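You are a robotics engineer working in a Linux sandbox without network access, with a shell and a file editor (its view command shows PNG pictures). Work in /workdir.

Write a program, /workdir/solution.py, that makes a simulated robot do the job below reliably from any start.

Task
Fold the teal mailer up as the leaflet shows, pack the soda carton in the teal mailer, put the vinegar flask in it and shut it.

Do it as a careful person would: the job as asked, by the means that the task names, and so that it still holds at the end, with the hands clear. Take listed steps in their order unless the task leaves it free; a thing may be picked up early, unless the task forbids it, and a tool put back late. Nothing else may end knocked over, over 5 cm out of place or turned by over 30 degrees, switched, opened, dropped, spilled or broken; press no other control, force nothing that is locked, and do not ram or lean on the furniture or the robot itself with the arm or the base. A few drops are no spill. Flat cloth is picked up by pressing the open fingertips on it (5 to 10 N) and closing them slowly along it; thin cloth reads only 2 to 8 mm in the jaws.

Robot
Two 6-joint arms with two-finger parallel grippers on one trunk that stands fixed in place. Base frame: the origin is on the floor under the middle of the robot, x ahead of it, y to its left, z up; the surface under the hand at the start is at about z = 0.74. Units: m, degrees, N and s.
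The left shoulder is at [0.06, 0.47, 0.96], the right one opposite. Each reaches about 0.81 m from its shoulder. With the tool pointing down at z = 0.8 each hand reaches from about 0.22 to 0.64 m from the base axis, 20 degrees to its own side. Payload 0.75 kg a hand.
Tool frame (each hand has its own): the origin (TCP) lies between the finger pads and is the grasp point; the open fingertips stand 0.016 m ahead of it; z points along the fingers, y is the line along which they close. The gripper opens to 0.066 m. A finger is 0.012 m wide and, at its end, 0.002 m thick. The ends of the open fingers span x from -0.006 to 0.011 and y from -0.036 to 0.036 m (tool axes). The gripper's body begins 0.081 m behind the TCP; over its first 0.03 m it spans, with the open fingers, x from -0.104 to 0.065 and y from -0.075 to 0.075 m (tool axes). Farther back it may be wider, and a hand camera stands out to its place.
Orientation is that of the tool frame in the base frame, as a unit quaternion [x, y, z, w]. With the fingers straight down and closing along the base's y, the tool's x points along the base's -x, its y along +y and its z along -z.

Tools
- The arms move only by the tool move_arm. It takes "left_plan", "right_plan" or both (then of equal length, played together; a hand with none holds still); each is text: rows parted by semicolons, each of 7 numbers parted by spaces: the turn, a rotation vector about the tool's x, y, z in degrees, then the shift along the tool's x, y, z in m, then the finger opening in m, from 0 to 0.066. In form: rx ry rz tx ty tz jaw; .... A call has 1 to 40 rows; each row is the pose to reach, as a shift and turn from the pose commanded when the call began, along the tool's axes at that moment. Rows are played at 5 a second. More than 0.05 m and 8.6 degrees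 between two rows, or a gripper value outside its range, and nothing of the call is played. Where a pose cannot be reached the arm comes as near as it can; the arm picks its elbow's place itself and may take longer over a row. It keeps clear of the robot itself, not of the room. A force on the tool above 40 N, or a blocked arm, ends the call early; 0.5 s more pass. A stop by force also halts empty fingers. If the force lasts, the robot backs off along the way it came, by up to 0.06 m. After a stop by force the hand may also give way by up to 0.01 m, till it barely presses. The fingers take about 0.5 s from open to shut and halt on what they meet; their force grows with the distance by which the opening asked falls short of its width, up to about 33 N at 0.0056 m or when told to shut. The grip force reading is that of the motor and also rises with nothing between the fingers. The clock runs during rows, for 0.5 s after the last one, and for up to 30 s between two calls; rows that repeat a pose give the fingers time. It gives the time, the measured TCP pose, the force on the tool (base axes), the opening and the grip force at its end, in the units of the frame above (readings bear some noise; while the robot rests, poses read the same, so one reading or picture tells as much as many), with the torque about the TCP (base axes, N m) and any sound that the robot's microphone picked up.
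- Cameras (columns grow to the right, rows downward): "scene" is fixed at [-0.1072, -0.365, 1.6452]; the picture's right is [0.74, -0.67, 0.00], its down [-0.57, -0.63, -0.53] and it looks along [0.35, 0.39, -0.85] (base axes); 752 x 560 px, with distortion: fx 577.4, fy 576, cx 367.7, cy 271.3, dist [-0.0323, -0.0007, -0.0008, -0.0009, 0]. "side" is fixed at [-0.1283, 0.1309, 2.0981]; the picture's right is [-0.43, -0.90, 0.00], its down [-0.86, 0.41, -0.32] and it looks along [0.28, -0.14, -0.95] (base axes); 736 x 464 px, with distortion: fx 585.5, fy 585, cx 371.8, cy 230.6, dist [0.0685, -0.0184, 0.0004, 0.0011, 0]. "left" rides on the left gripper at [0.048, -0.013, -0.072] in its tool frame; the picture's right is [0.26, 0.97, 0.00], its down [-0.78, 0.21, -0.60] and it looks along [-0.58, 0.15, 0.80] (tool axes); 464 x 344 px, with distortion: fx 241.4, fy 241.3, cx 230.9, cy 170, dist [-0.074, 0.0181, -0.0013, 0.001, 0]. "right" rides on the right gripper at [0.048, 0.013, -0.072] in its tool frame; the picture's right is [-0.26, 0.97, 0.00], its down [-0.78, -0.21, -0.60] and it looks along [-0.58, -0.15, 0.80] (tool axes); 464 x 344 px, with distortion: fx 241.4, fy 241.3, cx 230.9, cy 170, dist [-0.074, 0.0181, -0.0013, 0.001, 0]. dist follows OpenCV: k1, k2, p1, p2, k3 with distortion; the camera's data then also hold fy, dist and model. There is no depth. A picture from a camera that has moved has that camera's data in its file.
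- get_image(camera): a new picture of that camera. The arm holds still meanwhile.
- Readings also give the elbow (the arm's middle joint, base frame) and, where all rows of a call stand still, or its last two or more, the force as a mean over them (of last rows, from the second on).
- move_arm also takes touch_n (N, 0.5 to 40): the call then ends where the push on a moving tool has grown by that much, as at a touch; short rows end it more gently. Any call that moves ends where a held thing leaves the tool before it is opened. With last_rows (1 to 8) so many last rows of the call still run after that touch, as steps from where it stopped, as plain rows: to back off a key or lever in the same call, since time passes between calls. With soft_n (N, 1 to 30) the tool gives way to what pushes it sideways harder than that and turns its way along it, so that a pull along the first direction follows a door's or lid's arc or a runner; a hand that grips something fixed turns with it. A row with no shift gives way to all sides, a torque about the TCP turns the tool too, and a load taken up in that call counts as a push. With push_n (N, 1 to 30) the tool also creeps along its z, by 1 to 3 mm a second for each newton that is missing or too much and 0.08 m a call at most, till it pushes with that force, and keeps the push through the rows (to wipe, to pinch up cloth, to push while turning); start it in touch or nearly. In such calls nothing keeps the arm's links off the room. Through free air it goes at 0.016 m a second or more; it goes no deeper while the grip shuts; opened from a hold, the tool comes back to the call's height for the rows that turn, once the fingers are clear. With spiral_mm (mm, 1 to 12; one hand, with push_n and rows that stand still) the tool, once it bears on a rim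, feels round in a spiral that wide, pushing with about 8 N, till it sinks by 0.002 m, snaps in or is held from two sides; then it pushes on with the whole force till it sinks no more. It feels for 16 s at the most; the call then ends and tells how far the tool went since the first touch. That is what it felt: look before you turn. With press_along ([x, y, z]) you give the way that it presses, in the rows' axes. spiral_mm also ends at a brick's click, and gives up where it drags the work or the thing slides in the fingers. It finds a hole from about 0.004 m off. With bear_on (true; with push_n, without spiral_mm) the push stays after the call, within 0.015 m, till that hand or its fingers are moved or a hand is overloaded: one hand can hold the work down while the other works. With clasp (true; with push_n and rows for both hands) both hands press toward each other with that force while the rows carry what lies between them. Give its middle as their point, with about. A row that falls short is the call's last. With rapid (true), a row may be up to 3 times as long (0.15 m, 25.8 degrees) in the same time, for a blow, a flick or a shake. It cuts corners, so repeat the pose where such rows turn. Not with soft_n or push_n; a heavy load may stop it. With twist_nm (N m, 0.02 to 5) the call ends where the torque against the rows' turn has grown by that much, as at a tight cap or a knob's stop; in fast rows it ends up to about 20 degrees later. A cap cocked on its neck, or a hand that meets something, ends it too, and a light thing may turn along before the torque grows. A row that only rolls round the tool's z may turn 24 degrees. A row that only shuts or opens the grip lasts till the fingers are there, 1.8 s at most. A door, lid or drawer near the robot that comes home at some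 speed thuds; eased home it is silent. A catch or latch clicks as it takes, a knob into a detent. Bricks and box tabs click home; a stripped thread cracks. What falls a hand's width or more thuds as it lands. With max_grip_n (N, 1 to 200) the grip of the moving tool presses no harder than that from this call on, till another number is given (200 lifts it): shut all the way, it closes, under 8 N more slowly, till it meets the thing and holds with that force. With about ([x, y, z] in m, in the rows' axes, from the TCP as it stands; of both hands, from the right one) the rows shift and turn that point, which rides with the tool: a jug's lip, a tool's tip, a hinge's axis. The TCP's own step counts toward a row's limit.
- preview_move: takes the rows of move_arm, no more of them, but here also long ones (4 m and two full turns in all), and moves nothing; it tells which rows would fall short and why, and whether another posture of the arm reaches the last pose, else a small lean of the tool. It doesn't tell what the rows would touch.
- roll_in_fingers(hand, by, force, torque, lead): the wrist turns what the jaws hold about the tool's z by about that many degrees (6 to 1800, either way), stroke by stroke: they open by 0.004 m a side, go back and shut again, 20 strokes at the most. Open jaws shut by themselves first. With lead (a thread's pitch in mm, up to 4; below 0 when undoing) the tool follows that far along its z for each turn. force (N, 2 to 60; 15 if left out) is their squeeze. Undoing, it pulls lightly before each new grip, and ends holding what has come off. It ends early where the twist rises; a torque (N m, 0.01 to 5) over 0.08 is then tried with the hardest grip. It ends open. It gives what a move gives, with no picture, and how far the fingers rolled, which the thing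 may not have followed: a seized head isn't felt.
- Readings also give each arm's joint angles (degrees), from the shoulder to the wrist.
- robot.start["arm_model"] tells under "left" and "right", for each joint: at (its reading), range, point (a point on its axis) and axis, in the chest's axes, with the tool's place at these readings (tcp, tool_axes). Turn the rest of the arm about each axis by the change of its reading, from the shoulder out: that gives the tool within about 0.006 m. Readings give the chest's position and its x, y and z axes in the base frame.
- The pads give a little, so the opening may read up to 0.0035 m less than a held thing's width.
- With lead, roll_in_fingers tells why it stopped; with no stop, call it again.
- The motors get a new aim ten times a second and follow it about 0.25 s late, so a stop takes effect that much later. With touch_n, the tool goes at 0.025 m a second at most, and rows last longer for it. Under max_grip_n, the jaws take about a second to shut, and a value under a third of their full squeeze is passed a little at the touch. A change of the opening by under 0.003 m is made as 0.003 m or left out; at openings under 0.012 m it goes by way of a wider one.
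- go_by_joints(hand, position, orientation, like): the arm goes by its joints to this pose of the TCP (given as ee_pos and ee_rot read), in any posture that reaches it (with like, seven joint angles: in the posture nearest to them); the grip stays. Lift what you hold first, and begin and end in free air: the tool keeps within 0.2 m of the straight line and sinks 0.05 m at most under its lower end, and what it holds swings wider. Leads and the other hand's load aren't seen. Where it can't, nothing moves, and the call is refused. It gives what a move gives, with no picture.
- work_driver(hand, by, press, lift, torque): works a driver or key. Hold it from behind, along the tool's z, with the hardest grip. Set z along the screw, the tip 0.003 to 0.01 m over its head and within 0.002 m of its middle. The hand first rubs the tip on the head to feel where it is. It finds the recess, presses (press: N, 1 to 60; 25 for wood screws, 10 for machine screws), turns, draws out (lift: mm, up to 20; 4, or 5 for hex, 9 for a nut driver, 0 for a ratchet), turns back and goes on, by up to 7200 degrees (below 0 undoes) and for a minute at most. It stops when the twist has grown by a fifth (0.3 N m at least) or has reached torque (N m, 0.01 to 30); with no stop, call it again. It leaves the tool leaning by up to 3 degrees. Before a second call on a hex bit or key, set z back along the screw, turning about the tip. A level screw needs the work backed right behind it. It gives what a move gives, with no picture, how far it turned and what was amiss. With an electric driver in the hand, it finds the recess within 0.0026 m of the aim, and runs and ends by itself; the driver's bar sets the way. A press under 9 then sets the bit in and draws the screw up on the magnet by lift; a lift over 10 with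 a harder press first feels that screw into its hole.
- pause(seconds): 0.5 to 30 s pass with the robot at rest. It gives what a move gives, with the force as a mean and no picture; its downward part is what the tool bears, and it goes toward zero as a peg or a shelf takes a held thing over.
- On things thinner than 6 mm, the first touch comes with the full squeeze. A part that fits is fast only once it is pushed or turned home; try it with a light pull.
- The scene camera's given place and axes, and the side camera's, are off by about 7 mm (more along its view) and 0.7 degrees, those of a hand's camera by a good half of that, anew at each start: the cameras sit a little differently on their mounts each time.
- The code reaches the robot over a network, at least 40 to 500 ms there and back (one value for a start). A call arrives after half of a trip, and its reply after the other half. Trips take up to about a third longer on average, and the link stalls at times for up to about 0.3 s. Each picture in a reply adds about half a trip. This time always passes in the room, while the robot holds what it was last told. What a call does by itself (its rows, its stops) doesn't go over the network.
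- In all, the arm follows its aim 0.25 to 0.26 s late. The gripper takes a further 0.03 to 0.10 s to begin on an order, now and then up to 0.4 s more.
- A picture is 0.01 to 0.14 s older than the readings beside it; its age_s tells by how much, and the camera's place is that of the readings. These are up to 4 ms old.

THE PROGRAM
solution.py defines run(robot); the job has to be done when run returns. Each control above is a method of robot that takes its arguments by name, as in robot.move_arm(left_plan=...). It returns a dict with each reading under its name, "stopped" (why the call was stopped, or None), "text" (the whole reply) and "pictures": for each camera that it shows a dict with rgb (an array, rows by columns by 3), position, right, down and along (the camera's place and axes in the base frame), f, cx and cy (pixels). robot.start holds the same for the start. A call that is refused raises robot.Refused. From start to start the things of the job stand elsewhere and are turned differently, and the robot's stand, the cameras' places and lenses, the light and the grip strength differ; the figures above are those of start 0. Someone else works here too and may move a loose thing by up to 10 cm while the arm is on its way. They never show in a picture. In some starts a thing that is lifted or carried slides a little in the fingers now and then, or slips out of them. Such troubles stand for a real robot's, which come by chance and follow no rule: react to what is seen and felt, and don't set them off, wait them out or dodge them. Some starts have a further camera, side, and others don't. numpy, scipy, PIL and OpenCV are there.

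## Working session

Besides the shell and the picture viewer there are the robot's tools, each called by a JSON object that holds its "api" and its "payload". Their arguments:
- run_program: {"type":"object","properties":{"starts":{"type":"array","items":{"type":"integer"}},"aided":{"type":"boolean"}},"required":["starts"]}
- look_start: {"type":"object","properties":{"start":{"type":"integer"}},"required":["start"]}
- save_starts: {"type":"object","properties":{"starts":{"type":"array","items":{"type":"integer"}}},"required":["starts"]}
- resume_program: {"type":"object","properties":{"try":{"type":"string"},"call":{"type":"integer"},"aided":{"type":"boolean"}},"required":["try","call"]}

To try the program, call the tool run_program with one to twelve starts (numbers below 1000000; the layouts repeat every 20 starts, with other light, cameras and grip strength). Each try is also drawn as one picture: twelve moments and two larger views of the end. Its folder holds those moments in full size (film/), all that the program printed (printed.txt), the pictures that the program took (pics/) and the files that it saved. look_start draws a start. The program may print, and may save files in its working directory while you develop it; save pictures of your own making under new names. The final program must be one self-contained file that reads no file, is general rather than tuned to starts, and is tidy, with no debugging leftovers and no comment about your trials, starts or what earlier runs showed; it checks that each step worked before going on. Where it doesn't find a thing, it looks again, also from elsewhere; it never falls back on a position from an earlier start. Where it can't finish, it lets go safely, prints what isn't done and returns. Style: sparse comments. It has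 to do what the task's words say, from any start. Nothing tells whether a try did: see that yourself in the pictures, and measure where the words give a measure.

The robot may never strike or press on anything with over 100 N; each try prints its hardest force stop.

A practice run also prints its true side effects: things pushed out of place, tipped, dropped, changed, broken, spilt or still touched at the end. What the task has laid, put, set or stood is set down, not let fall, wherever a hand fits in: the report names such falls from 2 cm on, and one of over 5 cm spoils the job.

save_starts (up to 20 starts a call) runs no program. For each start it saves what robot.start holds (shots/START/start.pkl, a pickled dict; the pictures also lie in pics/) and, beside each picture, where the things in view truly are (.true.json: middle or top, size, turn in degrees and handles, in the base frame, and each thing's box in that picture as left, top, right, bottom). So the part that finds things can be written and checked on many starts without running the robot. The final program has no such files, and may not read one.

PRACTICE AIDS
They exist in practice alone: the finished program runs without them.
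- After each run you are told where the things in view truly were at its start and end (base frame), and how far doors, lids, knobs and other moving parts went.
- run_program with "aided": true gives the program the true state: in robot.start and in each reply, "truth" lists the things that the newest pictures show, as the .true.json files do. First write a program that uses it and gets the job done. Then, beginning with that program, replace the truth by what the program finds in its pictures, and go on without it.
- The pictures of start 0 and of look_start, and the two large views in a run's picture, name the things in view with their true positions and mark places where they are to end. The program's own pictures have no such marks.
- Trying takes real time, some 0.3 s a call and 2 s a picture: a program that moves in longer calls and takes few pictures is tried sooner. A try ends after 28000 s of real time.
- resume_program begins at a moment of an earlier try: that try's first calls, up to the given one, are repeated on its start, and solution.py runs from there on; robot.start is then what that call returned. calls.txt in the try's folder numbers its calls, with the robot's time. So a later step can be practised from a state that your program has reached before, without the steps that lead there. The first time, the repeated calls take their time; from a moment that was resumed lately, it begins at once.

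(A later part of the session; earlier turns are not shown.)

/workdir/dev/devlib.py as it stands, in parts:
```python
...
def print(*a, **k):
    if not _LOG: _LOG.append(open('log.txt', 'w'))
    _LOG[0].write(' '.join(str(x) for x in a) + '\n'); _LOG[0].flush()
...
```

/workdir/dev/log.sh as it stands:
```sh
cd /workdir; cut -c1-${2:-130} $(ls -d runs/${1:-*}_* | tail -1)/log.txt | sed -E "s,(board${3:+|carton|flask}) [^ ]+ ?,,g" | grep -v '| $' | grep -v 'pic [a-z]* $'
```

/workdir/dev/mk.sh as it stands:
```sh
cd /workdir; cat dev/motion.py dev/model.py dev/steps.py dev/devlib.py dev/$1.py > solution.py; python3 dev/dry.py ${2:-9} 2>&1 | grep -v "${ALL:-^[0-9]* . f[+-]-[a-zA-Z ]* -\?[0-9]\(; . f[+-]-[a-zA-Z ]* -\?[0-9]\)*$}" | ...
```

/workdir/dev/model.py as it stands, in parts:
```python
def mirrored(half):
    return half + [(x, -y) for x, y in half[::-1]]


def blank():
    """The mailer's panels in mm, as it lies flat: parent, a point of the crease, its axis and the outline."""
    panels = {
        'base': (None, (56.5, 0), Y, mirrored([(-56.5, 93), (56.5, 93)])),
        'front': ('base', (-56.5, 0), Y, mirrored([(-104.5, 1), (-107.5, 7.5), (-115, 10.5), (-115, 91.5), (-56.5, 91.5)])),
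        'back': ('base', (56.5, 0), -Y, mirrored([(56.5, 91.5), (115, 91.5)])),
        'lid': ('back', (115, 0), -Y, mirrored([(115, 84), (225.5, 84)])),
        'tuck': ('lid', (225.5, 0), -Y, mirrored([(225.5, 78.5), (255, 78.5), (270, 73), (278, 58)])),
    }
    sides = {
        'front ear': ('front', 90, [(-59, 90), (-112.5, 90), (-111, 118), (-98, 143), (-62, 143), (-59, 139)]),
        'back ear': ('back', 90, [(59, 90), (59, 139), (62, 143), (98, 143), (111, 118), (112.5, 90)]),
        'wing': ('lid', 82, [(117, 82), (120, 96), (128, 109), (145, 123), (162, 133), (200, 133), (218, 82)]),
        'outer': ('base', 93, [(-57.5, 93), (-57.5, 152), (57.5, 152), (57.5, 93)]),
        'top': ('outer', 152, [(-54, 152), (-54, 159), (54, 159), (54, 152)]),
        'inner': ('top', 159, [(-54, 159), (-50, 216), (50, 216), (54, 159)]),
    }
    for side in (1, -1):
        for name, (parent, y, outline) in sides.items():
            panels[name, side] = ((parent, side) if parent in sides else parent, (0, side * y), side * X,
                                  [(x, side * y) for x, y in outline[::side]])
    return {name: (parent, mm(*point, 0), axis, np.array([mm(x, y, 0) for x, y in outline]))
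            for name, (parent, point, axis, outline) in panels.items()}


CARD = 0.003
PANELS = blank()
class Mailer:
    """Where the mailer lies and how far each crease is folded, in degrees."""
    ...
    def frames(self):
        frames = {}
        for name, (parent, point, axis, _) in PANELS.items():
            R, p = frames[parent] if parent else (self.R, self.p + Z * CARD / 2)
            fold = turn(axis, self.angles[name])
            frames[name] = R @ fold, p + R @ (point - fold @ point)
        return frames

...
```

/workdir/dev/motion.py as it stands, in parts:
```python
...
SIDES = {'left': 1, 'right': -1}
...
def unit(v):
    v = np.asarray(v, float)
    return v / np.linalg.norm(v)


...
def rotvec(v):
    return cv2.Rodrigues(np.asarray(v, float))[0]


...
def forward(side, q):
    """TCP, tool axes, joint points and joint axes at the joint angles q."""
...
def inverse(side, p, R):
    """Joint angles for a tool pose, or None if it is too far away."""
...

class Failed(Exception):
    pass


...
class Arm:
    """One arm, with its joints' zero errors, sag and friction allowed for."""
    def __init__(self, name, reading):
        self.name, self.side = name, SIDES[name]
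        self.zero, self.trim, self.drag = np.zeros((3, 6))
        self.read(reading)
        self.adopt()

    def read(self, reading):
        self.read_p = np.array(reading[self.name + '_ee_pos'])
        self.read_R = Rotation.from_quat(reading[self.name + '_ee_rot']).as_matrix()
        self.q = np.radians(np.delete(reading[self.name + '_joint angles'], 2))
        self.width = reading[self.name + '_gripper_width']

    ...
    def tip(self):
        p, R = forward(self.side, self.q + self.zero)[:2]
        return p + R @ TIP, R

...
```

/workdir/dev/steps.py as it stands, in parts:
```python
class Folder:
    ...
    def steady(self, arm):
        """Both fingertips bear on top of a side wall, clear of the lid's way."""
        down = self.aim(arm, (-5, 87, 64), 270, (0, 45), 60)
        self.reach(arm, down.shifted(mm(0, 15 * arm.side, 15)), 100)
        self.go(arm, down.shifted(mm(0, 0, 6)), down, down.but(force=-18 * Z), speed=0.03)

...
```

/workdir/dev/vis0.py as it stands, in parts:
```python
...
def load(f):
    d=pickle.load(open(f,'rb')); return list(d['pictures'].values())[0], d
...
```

```bash
cd /workdir; sh dev/log.sh '*' 200 1; python3 dev/mont.py last 3 0.9 'p2*'
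```

```text
245 l 44,0,186 e 3,2,2 F 10,-10,3 w 44.8/0 | RWT 82 TF 63 ROW 90 RIW 97 RLW 96 LID 2 LLW 98 FW 90 BW 90 LWT 82 LIW 98 tilt 0/0 box 
246 l 22,0,170 e 4,2,2 F 8,-9,3 w 45.0/0 | TF 80 LID 12 BW 91
247 l -3,0,148 e 4,2,2 F 6,-10,4 w 45.0/1 | TF 90 LID 26
248 l -14,0,123 e 4,3,1 F 0,0,7 w 51.7/2 | TF 100 LID 40
249 l -14,0,104 e 3,2,2 F -1,0,7 w 51.8/2 | RWT 83 TF 117 LID 48 LLW 97 LFE 90
250 l -17,0,96 e 7,3,1 F 5,-9,1 w 51.6/1 | TF 122 LID 47 LLW 96
251 l -20,0,88 e 10,4,3 F 4,-7,0 w 51.7/1 | TF 124 LID 51
252 l -22,0,79 e 12,4,6 F 1,-1,7 w 57.2/2 | TF 122 LID 53
253 pic right LOW 90
254 l -39,0,81 e 11,3,3 F 8,-8,0 w 58.4/1 | TF 105 LID 62 box 359,2,0.0
255 l -55,0,74 e 6,3,-1 F 8,-7,0 w 58.3/1 | TF 101 LID 75
256 l -60,0,63 e 6,3,2 F 4,-2,6 w 58.3/1 | TF 96 LID 82
257 l -60,0,54 e 6,3,1 F 3,0,6 w 58.2/1 | TF 90 FW 89 LID 89 box 359,2,0.5
258 l -60,0,52 e 3,3,-1 F 1,1,10 w 61.8/2 | TF 88 LID 91
261 l -75,17,97 e 0,0,1 F 4,-8,-4 w 61.2/0 | box 359,2,0.0
262 r -3,-88,64 e 3,0,2 F -2,-4,6 w 59.6/0 | box 359,3,0.0
263 r -2,-116,92 e 1,0,-1 F 5,4,-6 w 59.7/0 | box 359,3,0.5
```

View /tmp/a.png

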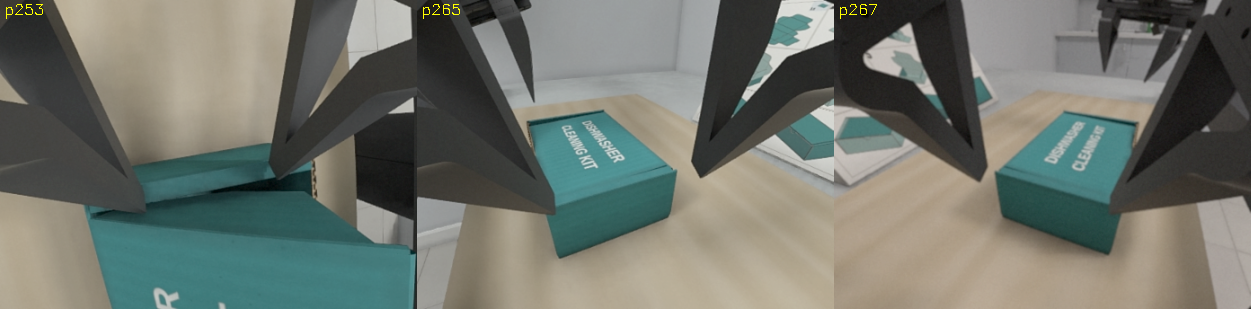

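```bash
cd /workdir; cp dev/ex.py dev/e17_shut.py
cat dev/vis0.py dev/calfit.py dev/calmodel.py; python3 - <<'E'
import json,glob,pickle
import numpy as np
for n in range(20):
    T={t['name']:t for f in glob.glob(f'/workdir/shots/{n}/pics/*.true.json') for t in json.load(open(f))['things']}
    s=pickle.load(open(f'/workdir/shots/{n}/start.pkl','rb'))
    b=[t for k,t in T.items() if 'board' in k][0]
    print(n,T['teal mailer']['centre'],T['teal mailer']['yaw'],'board',b['centre'],b['size'],'carton',T['soda carton']['centre'][:2],T['soda carton']['yaw'],'flask',T['vinegar flask']['centre'][:2],T['vinegar flask']['yaw'],np.round(s['left_ee_pos'],2),np.round(s['right_ee_pos'],2),s['chest position'])
E
```

```text
import numpy as np, cv2, pickle
from scipy.spatial.transform import Rotation as Rot
def load(f):
    d=pickle.load(open(f,'rb')); return list(d['pictures'].values())[0], d
def camR(p):
    M=np.column_stack([p['right'],p['down'],p['along']]); u,_,v=np.linalg.svd(M); return u@v
def proj(p,P,R=None,t=None):
    R=camR(p) if R is None else R; t=p['position'] if t is None else t
    c=(np.asarray(P)-t)@R; x=c[...,0]/c[...,2]; y=c[...,1]/c[...,2]
    k1,k2,p1,p2,k3=p['dist']; r=np.minimum(x*x+y*y,3); g=1+k1*r+k2*r*r+k3*r**3
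    return np.stack([p['f']*(x*g+2*p1*x*y+p2*(r+2*x*x))+p['cx'],p['fy']*(y*g+p1*(r+2*y*y)+2*p2*x*y)+p['cy']],-1)
def rect(p,o,u,v,ur,vr,res,R=None,t=None,grid=0.01):
    a=np.arange(ur[0],ur[1],res); b=np.arange(vr[0],vr[1],res)
    P=np.asarray(o)+a[None,:,None]*np.asarray(u)+b[:,None,None]*np.asarray(v)
    uv=proj(p,P,R,t).astype(np.float32)
    im=cv2.remap(np.ascontiguousarray(p['rgb'][:,:,::-1]),uv[...,0],uv[...,1],cv2.INTER_CUBIC)
    im=(255*(im/255.)**0.7).astype(np.uint8)
    if grid:
        ov=im.copy()
        for g in np.arange(np.ceil(ur[0]/grid),ur[1]/grid):
            x=int(round((g*grid-ur[0])/res)); cv2.line(ov,(x,0),(x,9999),(0,0,255) if g%5==0 else (255,255,255),1)
            if g%2==0: cv2.putText(im,'%d'%round(g*grid*1000),(x+1,10),0,0.35,(0,0,0),1)
        for g in np.arange(np.ceil(vr[0]/grid),vr[1]/grid):
            y=int(round((g*grid-vr[0])/res)); cv2.line(ov,(0,y),(9999,y),(0,0,255) if g%5==0 else (255,255,255),1)
            if g%2==0: cv2.putText(im,'%d'%round(g*grid*1000),(1,y-1),0,0.35,(0,0,0),1)
        im=cv2.addWeighted(im,0.75,ov,0.25,0)
    return im
from vis0 import *
import glob, sys
from scipy.optimize import least_squares
from scipy.ndimage import map_coordinates
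np.set_printoptions(precision=2, suppress=True, linewidth=170)
half=np.array([(-115,10.5),(-115,91.5),(-113,92),(-111,118),(-98,143),(-62,143),(-59,139),(-57.5,139),(-57.5,153.5),(-54,153.5),(-50,216),(50,216),(54,153.5),(57.5,153.5),(57.5,139),(59,139),(62,143),(98,143),(111,118),(113,92),(115,91.5),(117,84),(120,96),(128,109),(145,123),(162,133),(200,133),(217,85),(225,84),(226,78.5),(255,78.5),(270,73),(278,58)])/1000.
poly=np.vstack([half,half[::-1]*[1,-1]])
def samples():
    P=[];N=[];I=[]
    for i,(a,b) in enumerate(zip(poly,np.roll(poly,-1,0))):
        L=np.linalg.norm(b-a)
        if L<0.012: continue
        for s in np.arange(0.003,L-0.0025,0.002):
            q=a+(b-a)*s/L
            if 0.05<abs(q[0])<0.062 and 0.09<abs(q[1])<0.147: continue
            if abs(q[1])<0.012 and q[0]<0: continue
            if abs(q[1])>0.21 and 0.017<abs(q[0])<0.042: continue
            P.append([*q,0]); N.append([-(b-a)[1]/L,(b-a)[0]/L,0]); I.append(i if i<len(half) else 2*len(half)-2-i)
    return np.array(P),np.array(N),np.array(I)
def teal(rgb):
    f=rgb.astype(np.float32)+4
    return (f[...,1]+f[...,2]-2*f[...,0])/f.sum(-1)
def fit(p,o,mask):
    P,N,I=samples(); P=P+o
    T=cv2.GaussianBlur(teal(p['rgb']),(0,0),0.6); T[mask]=np.nan
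    R=camR(p); t=p['position'].copy(); R0=R
    for rng in (30,22,16,10,6,4,4):
        uv=proj(p,P,R,t); d=proj(p,P+np.cross(N,[0,0,1])*1e-3,R,t)-uv; n=np.stack([-d[:,1],d[:,0]],1); n/=np.linalg.norm(n,axis=1)[:,None]
        sc=((proj(p,P+N*1e-3,R,t)-uv)*n).sum(1); n*=np.sign(sc)[:,None]
        s=np.arange(-rng,rng+.01,.25); Q=uv[:,None]+s[None,:,None]*n[:,None]
        pr=map_coordinates(T,[Q[...,1],Q[...,0]],order=1,cval=np.nan)
        g=pr[:,:-8]-pr[:,8:]; g=np.nan_to_num(g); k=g.argmax(1); E=Q[np.arange(len(P)),k+4]
        ok=(g.max(1)>0.12)&np.isfinite(pr[:,len(s)//2])&((P-t)@R[:,2]>0.03)
        def res(x):
            R1=Rot.from_rotvec(x[:3]).as_matrix()@R
            return np.r_[((proj(p,P[ok],R1,t+x[3:])-E[ok])*n[ok]).sum(1),(t+x[3:]-p['position'])/0.01*(rng/4)**2]
        r=least_squares(res,np.zeros(6),loss='soft_l1',f_scale=rng/8); R=Rot.from_rotvec(r.x[:3]).as_matrix()@R; t=t+r.x[3:]
    return R,t,ok.sum(),np.median(abs(r.fun)),(I[ok],-r.fun[:-3]/abs(sc[ok])),np.linalg.inv(r.jac.T@r.jac)
if __name__=='__main__':
    o=np.array([0.342,-0.02,0.752]); out={}; RI=[];RR=[]
    for h in ('right','left'):
        D=[load(f) for f in sorted(glob.glob(f'../runs/006_start9/cal_{h}*'))]
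        mx=np.max([p['rgb'].max(-1) for p,_ in D],0); mask=cv2.dilate((mx<95).astype(np.uint8),np.ones((7,7)))>0
        out[h]=[]
        for p,d in D:
            R,t,n,e,ri,C=fit(p,o,mask); L=d['last']; RI.append(ri[0]);RR.append(ri[1])
            dR=R@camR(p).T; tip=np.array(L[h+'_ee_pos'])+Rot.from_quat(L[h+'_ee_rot']).apply([0,0,0.016]); tip2=t+dR@(tip-p['position'])
            print(h,n,'%.2f'%e,'tip',(tip2-tip)*1000,'rot',np.degrees(Rot.from_matrix(dR).as_rotvec()),'q',np.delete(L[h+'_joint angles'],2).round())
            out[h].append(dict(R=R,t=t,C=C,n=n,e=e,L=L,R0=camR(p),t0=p['position']))
    pickle.dump(out,open('cal6.pkl','wb'))
    RI=np.concatenate(RI);RR=np.concatenate(RR)
    print([(tuple((half[i]*1000).astype(int).tolist()),round(float(np.median(RR[RI==i])),1)) for i in np.unique(RI)])
from vis0 import *
from scipy.optimize import least_squares
np.set_printoptions(precision=2, suppress=True, linewidth=170)
def fk(s,q):
    R=np.eye(3); p=np.array([0.06,0.47*s,0.96]); out=[]
    offs=[(0,0,0),(0,0,0),(0.0596,0,0.3),(0,0,0.2),(0,0,0.1),(0,0,0.1047)]
    ax=[(0,0,-s),(0,1,0),(0,1,0),(0,0,-s),(0,1,0),(0,0,-s)]
    for o,a,qq in zip(offs,ax,q):
        p=p+R@o; out.append((p,R@a)); R=R@Rot.from_rotvec(np.array(a)*qq).as_matrix()
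    return p+R@[0,0,0.0951],R,out
def grav(s,q):
    p,R,J=fk(s,q)
    M=[(1,0.79,J[1][0]*0.33+J[2][0]*0.67),(2,0.32,(J[2][0]+J[3][0])/2),(3,0.41,(J[3][0]+J[4][0])/2),(4,0.115,J[4][0]*.55+J[5][0]*.45),(5,0.25,p+R@[0,0,-0.09]),(5,0.42,p+R@[-0.034,0,-0.105]),(5,0.17,p+R@[0,0,-0.06])]
    return np.array([sum(np.cross(c-J[j][0],[0,0,-9.81*m])@J[j][1] for k,m,c in M if k>=j) for j in range(6)])
D=pickle.load(open('cal6.pkl','rb'))
for h,s in (('right',-1),('left',1)):
    V=D[h]
    for v in V:
        v['q']=np.radians(np.delete(v['L'][h+'_joint angles'],2)); v['g']=grav(s,v['q']); v['p0'],v['Rk'],_=fk(s,v['q'])
        v['pe']=np.array(v['L'][h+'_ee_pos']); v['Re']=Rot.from_quat(v['L'][h+'_ee_rot']).as_matrix()
    print('fk err',np.std([v['p0']-v['pe'] for v in V],0)*1000,np.mean([v['p0']-v['pe'] for v in V],0)*1000, 'g range',np.min([v['g'] for v in V],0),np.max([v['g'] for v in V],0))
    def res(x,mode):
        o=[]
        for v in V:
            dq=x[:6]+(x[12:18]*v['g'] if mode>0 else 0)+(x[18:24]*np.tanh(v['g']/0.05) if mode>1 else 0)
            p,R,_=fk(s,v['q']+np.radians(dq)); dR=R@v['Rk'].T; p=v['pe']+p-v['p0']; R=dR@v['Re']
            Rc=Rot.from_rotvec(R@np.radians(x[6:9])).as_matrix()@dR@v['R0']; tc=p+dR@(v['t0']-v['pe'])+R@x[9:12]/1000
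            a=np.array([0,0,0.15])
            o.append(np.r_[(tc+Rc@a-v['t']-v['R']@a)*1000,np.degrees(Rot.from_matrix(Rc@v['R'].T).as_rotvec())*3])
        return np.r_[np.ravel(o),x[:6]/3,x[6:9]/0.4,x[9:12]/4,x[12:18]/2,x[18:]/1]
    for mode in (0,1,2):
        r=least_squares(res,np.zeros(24),args=(mode,),loss='soft_l1'); e=r.fun[:len(V)*6].reshape(-1,6)
        print(h,mode,'rms',e.std(0),'\n  off',r.x[:6],'cam',r.x[6:12],'flex',r.x[12:18],'lash',r.x[18:])
0 [0.292, 0.03, 0.75] -90.0 board [0.37, 0.03, 0.744] [0.8, 0.41, 0.009] carton [0.244, 0.327] 52.0 flask [0.28, -0.332] -28.0 [0.31 0.16 1.04] [ 0.34 -0.11  0.98] [0.0, -0.0, 0.96]
1 [0.342, 0.03, 0.75] -90.0 board [0.42, 0.03, 0.744] [0.8, 0.41, 0.009] carton [0.341, 0.353] -56.0 flask [0.408, -0.262] -134.0 [0.37 0.19 1.02] [ 0.28 -0.06  1.06] [0.0001, 0.0, 0.96]
2 [0.342, -0.02, 0.75] -90.0 board [0.42, -0.02, 0.744] [0.8, 0.41, 0.009] carton [0.39, 0.328] -5.0 flask [0.429, -0.343] -8.0 [0.32 0.14 1.02] [ 0.38 -0.17  0.98] [0.0, 0.0002, 0.96]Traceback (most recent call last):
  File "<stdin>", line 6, in <module>
IndexError: list index out of range
```

```bash
cd /workdir; python3 - <<'E'
import json,glob,pickle
import numpy as np
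for n in range(20):
    T={t['name']:t for f in glob.glob(f'/workdir/shots/{n}/pics/*.true.json') for t in json.load(open(f))['things']}
    s=pickle.load(open(f'/workdir/shots/{n}/start.pkl','rb'))
    g=lambda k:(T[k]['centre'],T[k]['yaw']) if k in T else None
    print(n,g('teal mailer'),g('soda carton'),g('vinegar flask'),np.round(s['left_ee_pos'],2),np.round(s['right_ee_pos'],2))
print({k:(v if k!='rgb' else v.shape) for k,v in s['pictures']['left'].items()})
E
cd dev; python3 calmodel.py; cd ..; python3 - <<'E'
import pickle,cv2,numpy as np
ims=[]
for n in (0,3,5,8,11,14,16,19):
    s=pickle.load(open(f'/workdir/shots/{n}/start.pkl','rb'))
    for h in('left','right'): ims.append(cv2.resize(s['pictures'][h]['rgb'][::-1,::-1,::-1],None,fx=.7,fy=.7,interpolation=cv2.INTER_AREA))
cv2.imwrite('/tmp/a.png',np.vstack([np.hstack(ims[i:i+4]) for i in range(0,16,4)]))
E
```

```text
0 ([0.292, 0.03, 0.75], -90.0) ([0.244, 0.327, 0.764], 52.0) ([0.28, -0.332, 0.761], -28.0) [0.31 0.16 1.04] [ 0.34 -0.11  0.98]
1 ([0.342, 0.03, 0.75], -90.0) ([0.341, 0.353, 0.764], -56.0) ([0.408, -0.262, 0.761], -134.0) [0.37 0.19 1.02] [ 0.28 -0.06  1.06]
2 ([0.342, -0.02, 0.75], -90.0) ([0.39, 0.328, 0.764], -5.0) ([0.429, -0.343, 0.761], -8.0) [0.32 0.14 1.02] [ 0.38 -0.17  0.98]
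3 ([0.342, 0.08, 0.75], -90.0) ([0.439, 0.368, 0.764], 65.0) ([0.309, -0.242, 0.761], 150.0) [0.46 0.31 1.01] [ 0.28 -0.05  1.08]
4 ([0.342, 0.03, 0.75], -90.0) ([0.285, 0.327, 0.764], -69.0) ([0.438, -0.312, 0.761], 46.0) [0.32 0.15 1.04] [ 0.34 -0.1   1.03]
5 ([0.342, 0.03, 0.75], -90.0) ([0.32, 0.354, 0.764], 16.0) ([0.323, -0.307, 0.761], 147.0) [0.33 0.13 1.05] [ 0.32 -0.14  1.01]
6 ([0.342, 0.03, 0.75], -90.0) ([0.426, 0.302, 0.764], 19.0) ([0.285, -0.317, 0.761], -117.0) [0.32 0.15 1.01] [ 0.33 -0.12  1.02]
7 ([0.292, -0.07, 0.75], -90.0) ([0.382, 0.296, 0.764], -177.0) ([0.409, -0.375, 0.761], 122.0) [0.28 0.05 1.06] [ 0.31 -0.17  1.07]
8 ([0.342, -0.02, 0.75], -90.0) ([0.36, 0.35, 0.764], -133.0) ([0.359, -0.359, 0.761], 10.0) [0.32 0.14 1.06] [ 0.31 -0.16  1.08]
9 ([0.342, -0.02, 0.75], -90.0) ([0.42, 0.328, 0.764], 124.0) ([0.389, -0.374, 0.761], -18.0) [0.33 0.14 1.01] [ 0.42 -0.25  1.02]
10 ([0.292, 0.03, 0.75], -90.0) ([0.418, 0.327, 0.764], 179.0) ([0.392, -0.289, 0.761], 32.0) [0.31 0.17 1.05] [ 0.26 -0.12  1.07]
11 ([0.342, 0.03, 0.75], -90.0) ([0.284, 0.327, 0.764], -105.0) ([0.436, -0.328, 0.761], -14.0) [0.27 0.11 1.07] [ 0.27 -0.09  1.07]
12 ([0.342, 0.03, 0.75], -90.0) ([0.331, 0.31, 0.764], 109.0) ([0.321, -0.309, 0.761], -18.0) [0.31 0.17 1.06] [ 0.28 -0.09  1.06]
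13 ([0.342, 0.03, 0.75], -90.0) ([0.287, 0.312, 0.764], -122.0) ([0.345, -0.335, 0.761], -177.0) [0.39 0.2  0.98] [ 0.32 -0.15  1.01]
14 ([0.337, -0.011, 0.75], -90.0) ([0.356, 0.32, 0.764], -136.0) ([0.418, -0.371, 0.761], 95.0) [0.33 0.12 0.99] [ 0.37 -0.2   0.98]
15 ([0.342, 0.08, 0.75], -90.0) ([0.356, 0.421, 0.764], 107.0) ([0.286, -0.267, 0.761], -62.0) [0.43 0.34 1.02] [ 0.28 -0.05  1.07]
16 ([0.34, -0.028, 0.75], -90.0) ([0.389, 0.356, 0.764], -154.0) ([0.458, -0.372, 0.761], -87.0) [0.28 0.08 1.06] [ 0.37 -0.18  1.  ]
17 ([0.342, 0.03, 0.75], -90.0) ([0.335, 0.347, 0.764], -104.0) ([0.334, -0.272, 0.761], -74.0) [0.35 0.22 1.05] [ 0.34 -0.09  0.99]
18 ([0.34, 0.056, 0.75], -90.0) ([0.335, 0.333, 0.764], 31.0) ([0.299, -0.216, 0.761], -179.0) [0.39 0.23 1.03] [ 0.28 -0.09  1.08]
19 ([0.342, 0.08, 0.75], -90.0) ([0.349, 0.401, 0.764], 73.0) ([0.29, -0.262, 0.761], 104.0) [0.47 0.35 1.  ] [ 0.29 -0.03  1.08]
{'position': array([0.4195, 0.3333, 1.073 ]), 'right': array([-0.2545,  0.9671,  0.011 ]), 'down': array([0.7884, 0.2008, 0.5815]), 'along': array([ 0.5601,  0.1566, -0.8135]), 'f': 241.4, 'cx': 230.9, 'cy': 170.0, 'fy': 241.3, 'dist': array([-0.074 ,  0.0181, -0.0013,  0.001 ,  0.    ]), 'model': 'radial', 'age_s': 0.034, 'rgb': (344, 464, 3)}
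fk err [0.26 0.22 0.23] [-0.06  0.07 -0.06] g range [ 0.    6.01  2.67 -0.57 -0.42 -0.04] [0.   9.9  4.03 0.23 0.28 0.09]
right 0 rms [0.82 0.75 0.56 0.91 0.82 0.56] 
  off [-1.42 -0.06 -0.34  3.26  1.74  3.  ] cam [-0.08 -0.11  0.04 -0.42 -0.52  3.36] flex [0. 0. 0. 0. 0. 0.] lash [0. 0. 0. 0. 0. 0.]
right 1 rms [0.83 0.65 0.62 0.83 0.82 0.57] 
  off [-1.42  0.15 -0.77  3.31  1.64  2.97] cam [-0.1  -0.11  0.04 -0.39 -0.46  3.18] flex [-0.   -0.02  0.13  0.14 -0.6   0.02] lash [0. 0. 0. 0. 0. 0.]
right 2 rms [0.84 0.66 0.62 0.8  0.84 0.57] 
  off [-1.42  0.12 -0.67  3.32  1.63  2.98] cam [-0.1  -0.11  0.04 -0.35 -0.45  3.21] flex [-0.   -0.02  0.12  0.   -0.46  0.39] lash [-0.    0.01 -0.07  0.07 -0.04 -0.04]
fk err [0.22 0.21 0.33] [-0.08 -0.04 -0.11] g range [ 0.    5.81  2.66 -0.57 -0.56 -0.02] [ 0.   10.32  4.2   0.19  0.43  0.1 ]
left 0 rms [1.17 1.09 1.25 0.76 0.92 0.71] 
  off [-0.17 -0.67  0.28  0.92  0.14 -0.53] cam [ 0.56  0.01 -0.02  3.73  2.85 -6.11] flex [0. 0. 0. 0. 0. 0.] lash [0. 0. 0. 0. 0. 0.]
left 1 rms [1.2  1.12 1.19 0.6  0.92 0.81] 
  off [-0.2  -0.85  0.41  1.16  0.09 -0.64] cam [ 0.54 -0.01 -0.02  3.6   2.83 -5.75] flex [ 0.    0.01 -0.01  0.6  -0.42  0.69] lash [0. 0. 0. 0. 0. 0.]
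left 2 rms [1.22 1.11 1.18 0.62 0.92 0.8 ] 
  off [-0.2  -0.81  0.44  1.16  0.1  -0.68] cam [ 0.54 -0.   -0.01  3.56  2.84 -5.7 ] flex [-0.    0.02 -0.03  0.6  -0.59  0.17] lash [-0.   -0.09  0.05  0.    0.05  0.11]
```

View /tmp/a.png

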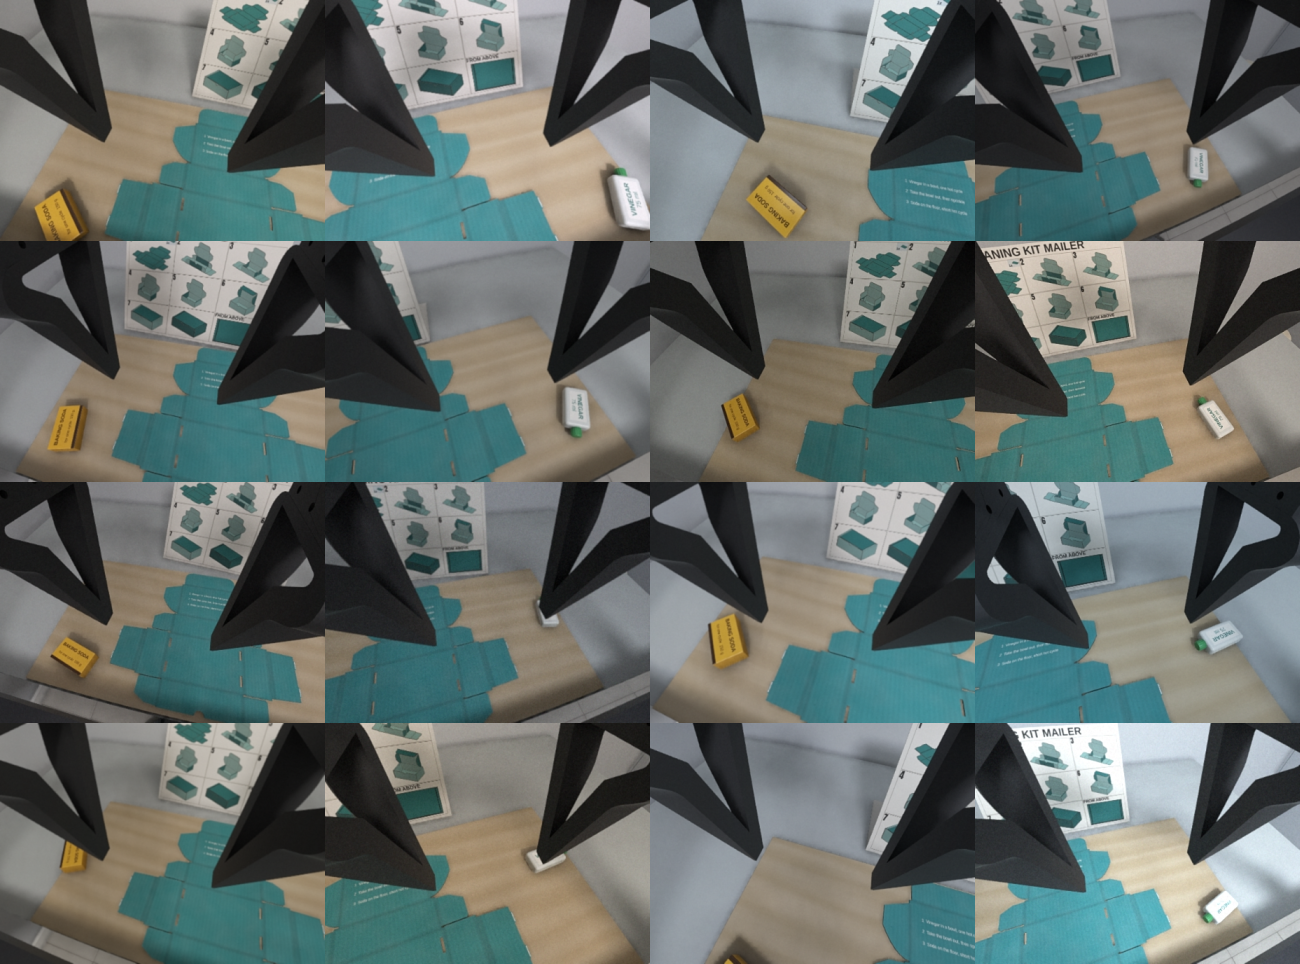

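```bash
cd /workdir; python3 - <<'E'
s=open('dev/motion.py').read()
s=s.replace("""        self.zero, self.trim, self.drag = np.zeros((3, 6))
        self.read(reading)
""","""        self.zero, self.mount, self.trim, self.drag = np.zeros((4, 6))
        self.read(reading)
        R, (p, axes) = Rotation.from_quat(reading[name + '_ee_rot']).as_matrix(), camera_pose(reading['pictures'][name])
        self.camera = R.T @ (p - reading[name + '_ee_pos']), R.T @ axes
""")
s=s.replace("""        self.read_p = np.array(reading[self.name + '_ee_pos'])
        self.read_R = Rotation.from_quat(reading[self.name + '_ee_rot']).as_matrix()
""","")
s=s.replace("""class Failed(""","""def camera_pose(picture):
    axes = np.column_stack([picture['right'], picture['down'], picture['along']])
    return np.array(picture['position']), Rotation.from_matrix(axes).as_matrix()


class Failed(""")
open('dev/motion.py','w').write(s)
E
cat > dev/vision.py <<'E'


def slabs():
    """Each panel as bounding planes (normal, offset, whether teal), and points along its edges with their direction."""
    planes, rims = np.zeros((len(PANELS), 10, 5)), []
    for k, (name, (_, _, _, outline)) in enumerate(PANELS.items()):
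        creases = [(point, axis) for other, (parent, point, axis, _) in PANELS.items() if name in (other, parent)]
        planes[k], planes[k, 1] = (*Z, CARD / 2, 1), (*-Z, CARD / 2, 1)
        for i, (a, b) in enumerate(zip(outline, np.roll(outline, -1, 0))):
            along, length = unit(b - a), np.linalg.norm(b - a)
            out = np.cross(along, Z) * np.sign(np.cross(along, Z) @ (a - outline.mean(0)))
            creased = any(np.abs(np.cross([a - point, b - point], axis)).max() < 1e-6 for point, axis in creases)
            planes[k, i + 2] = *out, out @ a, creased
            rims += [(k, *(a + along * s + Z * z), *along)
                     for s in np.arange(0.003, length - 0.002, 0.004) for z in (-CARD / 2, CARD / 2)]
    rims = np.array(rims)
    return planes, rims[:, 0].astype(int), rims[:, 1:4], rims[:, 4:]


PLANES, RIM_PANEL, RIM_POINT, RIM_ALONG = slabs()


def corners(x, y, z):
    return np.array([(a, b, c) for a in x for b in y for c in z]) / 1000


def hand_parts(arm):
    """The corners of the fingers, their rail and the cameras, where the hand now is."""
    p, R = arm.tip()
    finger = np.vstack([corners((-5, 5), (0, 3), (0,)), corners((-30, 30), (0, 30), (-68, -90))]) + Y * arm.width / 2
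    body = corners((-36, 20), (-75, 75), (-91, -121)), corners((-113, 63), (-30, 30), (-80, -216))
    return [p + part @ R.T for part in (finger, finger * (1, -1, 1), *body)]


def stacked(box):
    return (np.array(part) for part in zip(*box.frames().values()))


def rim_points(box):
    R, p = stacked(box)
    return np.einsum('nij,nj->ni', R[RIM_PANEL], RIM_POINT) + p[RIM_PANEL]


class View:
    """A picture from a hand's camera, freed of distortion."""

    def __init__(self, arm, picture):
        self.arm = arm
        self.K = np.array([[picture['f'], 0, picture['cx']], [0, picture.get('fy', picture['f']), picture['cy']], [0, 0, 1]])
        self.rgb = cv2.undistort(np.float32(picture['rgb']), self.K, np.array(picture.get('dist', np.zeros(5))))
        red, green, blue = cv2.split(cv2.GaussianBlur(self.rgb, (0, 0), 0.6))
        self.tint = green + blue - 2 * red
        self.teal = self.tint / (red + green + blue + 20)
        self.hidden = np.zeros(red.shape, np.uint8)
        p, axes = camera_pose(picture)
        R = axes @ arm.camera[1].T
        self.q = inverse(arm.side, p - R @ arm.camera[0], R)
        self.place()

    def place(self):
        arm = self.arm
        p, R = forward(arm.side, self.q + arm.zero)[:2]
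        self.p, self.R = p + R @ (arm.camera[0] + arm.mount[:3]), R @ rotvec(arm.mount[3:]) @ arm.camera[1]

    def pixels(self, points):
        seen = (points - self.p) @ self.R
        return (seen[..., :2] / np.maximum(seen[..., 2:], 0.005)) * self.K.diagonal()[:2] + self.K[:2, 2]

    def cover(self, solids, shrink=1):
        """The pixels that convex solids, given by their corners, take up."""
        mask = np.zeros(self.hidden[::shrink, ::shrink].shape, np.uint8)
        for solid in solids:
            cv2.fillConvexPoly(mask, cv2.convexHull(np.int32(np.rint(self.pixels(solid) / shrink))), 1)
        return mask

    def hide(self, solids, margin):
        self.hidden = cv2.dilate(self.cover(solids), cv2.getStructuringElement(cv2.MORPH_ELLIPSE, (2 * margin + 1,) * 2))
        self.evidence = cv2.blur(np.clip((self.teal - 0.19) / 0.05, -1, 1) * (1 - self.hidden), (3, 3))[::2, ::2]

    def cast(self, box, points):
        """How far beyond each point its sight line meets the mailer, and whether on a teal face."""
        R, p = stacked(box)
        normals = np.einsum('kij,knj->kni', R, PLANES[..., :3])
        room = PLANES[..., 3] + np.einsum('kni,ki->kn', normals, p - self.p)
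        distance = np.linalg.norm(points - self.p, axis=1)
        rays = (points - self.p) / distance[:, None]
        nearest, teal = np.full(len(points), np.inf), np.zeros(len(points), bool)
        for k in range(len(PLANES)):
            slope = normals[k] @ rays.T + 1e-12
            reach = room[k, :, None] / slope
            entries = np.where(slope < 0, reach, 0)
            entry = entries.max(0)
            hit = (entry < np.where(slope > 0, reach, np.inf).min(0)) & (entry < nearest)
            nearest[hit], teal[hit] = entry[hit], PLANES[k, entries[:, hit].argmax(0), 4]
        return nearest - distance, teal

    def borders(self, box, which=None):
        """The rim points at which teal should end in this picture, their pixels, and the way out of the teal."""
        which = np.arange(len(RIM_PANEL)) if which is None else which
        points = rim_points(box)[which]
        free = sample(self.hidden, self.pixels(points), 1) == 0
        which, points = which[free], points[free]
        along = np.einsum('nij,nj->ni', next(stacked(box))[RIM_PANEL[which]], RIM_ALONG[which])
        across = np.cross(along, points - self.p)
        across *= 0.0012 / np.linalg.norm(across, axis=1, keepdims=True)
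        beyond, teal = (part.reshape(5, -1) for part in self.cast(box, np.vstack([points + k * across for k in (-2, -0.1, 0.1, 1, -1)])))
        forth = teal[0] & teal[1] & ~teal[2] & ~teal[3]
        back = teal[2] & teal[3] & ~teal[1] & ~teal[4]
        keep = (forth | back) & (beyond[1:3].min(0) > -0.002)
        at = self.pixels(points[keep])
        out = (self.pixels(points[keep] + along[keep] * 0.001) - at)[:, ::-1] * (1, -1)
        outward = self.pixels((points + np.where(forth, 1, -1)[:, None] * across)[keep]) - at
        out *= (np.sign((out * outward).sum(1)) / np.linalg.norm(out, axis=1))[:, None]
        return which[keep], at, out

    def match(self, box, span):
        """For the borders, where teal does end within so many pixels."""
        which, at, out = self.borders(box)
        steps = np.arange(-span - 1.25, span + 1.3, 0.25)
        line = at[:, None] + steps[:, None] * out[:, None]
        teal, tint, hidden = sample(self.teal, line), sample(self.tint, line), sample(self.hidden, line, 1)
        valid = (teal[:, :-10] > 0.17) & (teal[:, :-10] - teal[:, 10:] > 0.07) & (hidden[:, 10:] == 0)
        drop = (tint[:, 2:-8] - tint[:, 8:-2]) * valid * (1 - 0.5 * (steps[5:-5] / (span + 3)) ** 2)
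        found = drop.max(1) > 0
        return which[found], line[np.arange(len(at)), drop.argmax(1) + 5][found], out[found]

    def misses(self, points, match):
        which, at, out = match
        return ((self.pixels(points[which]) - at) * out).sum(1)


def sample(image, pixels, outside=0):
    return map_coordinates(image, [pixels[..., 1], pixels[..., 0]], order=1, cval=outside)
E
python3 - <<'E'
s=open('/workdir/dev/model.py').read()
s=s.replace("mirrored([(-104.5, 1), (-107.5, 7.5), (-115, 10.5), (-115, 91.5), (-56.5, 91.5)])","mirrored([(-115, 91.5), (-56.5, 91.5)])")
open('/workdir/dev/model.py','w').write(s)
E
cat > dev/vt.py <<'E'
"""Offline vision test helpers."""
import pickle, glob, sys, time, os
for _f in ('motion','model','vision'): exec(compile(open(f'/workdir/dev/{_f}.py').read(),_f+'.py','exec'))
np.set_printoptions(precision=1, suppress=True, linewidth=200)
CAL9={'right':([-1.42,-0.06,-0.34,3.26,1.74,3.0],[-0.42,-0.52,3.36],[-0.08,-0.11,0.04]),'left':([-0.17,-0.67,0.28,0.92,0.14,-0.53],[3.73,2.85,-6.11],[0.56,0.01,-0.02])}
def arms9(cal=True):
    st=pickle.load(open('/workdir/shots/9/start.pkl','rb')); A={n:Arm(n,st) for n in SIDES}
    if cal:
        for n,a in A.items(): a.zero=np.radians(CAL9[n][0]); a.mount=np.r_[np.array(CAL9[n][1])/1000,np.radians(CAL9[n][2])]
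    return A
def load(f,A,margin=5):
    d=pickle.load(open(f,'rb')); cam,p=list(d['pictures'].items())[0]
    if cam not in A: return None,None
    for a in A.values(): a.read(d['last'])
    v=View(A[cam],p); o=A['left' if cam=='right' else 'right']
    v.hide(hand_parts(A[cam])[:2]+[s for s in hand_parts(o) if ((s-v.p)@v.R[:,2]).min()>0.01],margin)
    b=None
    if 'true' in d.get('state',{}):
        b=Mailer([0,0,0]); vars(b).update(d['state']['true'])
    v.d=d
    return v,b
def overlay(v,box,span=3,z=2,text=''):
    im=cv2.resize((255*(np.clip(v.rgb,0,255)/255)**0.7)[:,:,::-1].astype(np.uint8),None,fx=z,fy=z,interpolation=cv2.INTER_CUBIC)
    px=lambda q:tuple(np.rint((np.array(q)+.5)*z-.5).astype(int).tolist())
    cv2.drawContours(im,[c*z for c in cv2.findContours(v.hidden,cv2.RETR_LIST,cv2.CHAIN_APPROX_SIMPLE)[0]],-1,(255,0,255),1)
    w,at,out=v.borders(box); m=v.match(box,span)
    for i,q in zip(w,at): cv2.circle(im,px(q),1,(0,255,255) if i in m[0] else (0,0,255),-1)
    im=np.ascontiguousarray(im[::-1,::-1]); cv2.putText(im,text,(4,14),0,0.45,(0,0,255),1); return im
def sheet(ims,cols,k=1):
    ims=[cv2.resize(i,ims[0].shape[1::-1]) for i in ims]
    while len(ims)%cols: ims.append(ims[0]*0)
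    cv2.imwrite('/tmp/a.png',cv2.resize(np.vstack([np.hstack(ims[i:i+cols]) for i in range(0,len(ims),cols)]),None,fx=k,fy=k,interpolation=cv2.INTER_AREA))
E
cd dev; ls ../runs/027*/*.pkl ../runs/035*/p*.pkl| xargs -n1 basename | tr '\n' ' '; python3 - <<'E'
from vt import *
A=arms9(); ims=[]
F=sorted(glob.glob('../runs/027*/p*.pkl')); G=sorted(glob.glob('../runs/035*/p*.pkl'))
for f in [F[3],F[6],G[1],'../runs/042_start9/p236.pkl']:
    v,b=load(f,A); t=time.time(); v.match(b,4); print(time.time()-t,len(RIM_PANEL)); ims.append(overlay(v,b,text=f))
sheet(ims,2,0.8)
E
```

```text
hist.pkl p003.pkl p013.pkl p016.pkl p026.pkl p044.pkl p047.pkl p058.pkl p070.pkl p077.pkl p080.pkl p103.pkl p116.pkl p120.pkl p129.pkl p131.pkl p136.pkl p163.pkl 0.015505552291870117 2688
0.008270025253295898 2688
0.010728597640991211 2688
0.011998653411865234 2688
```

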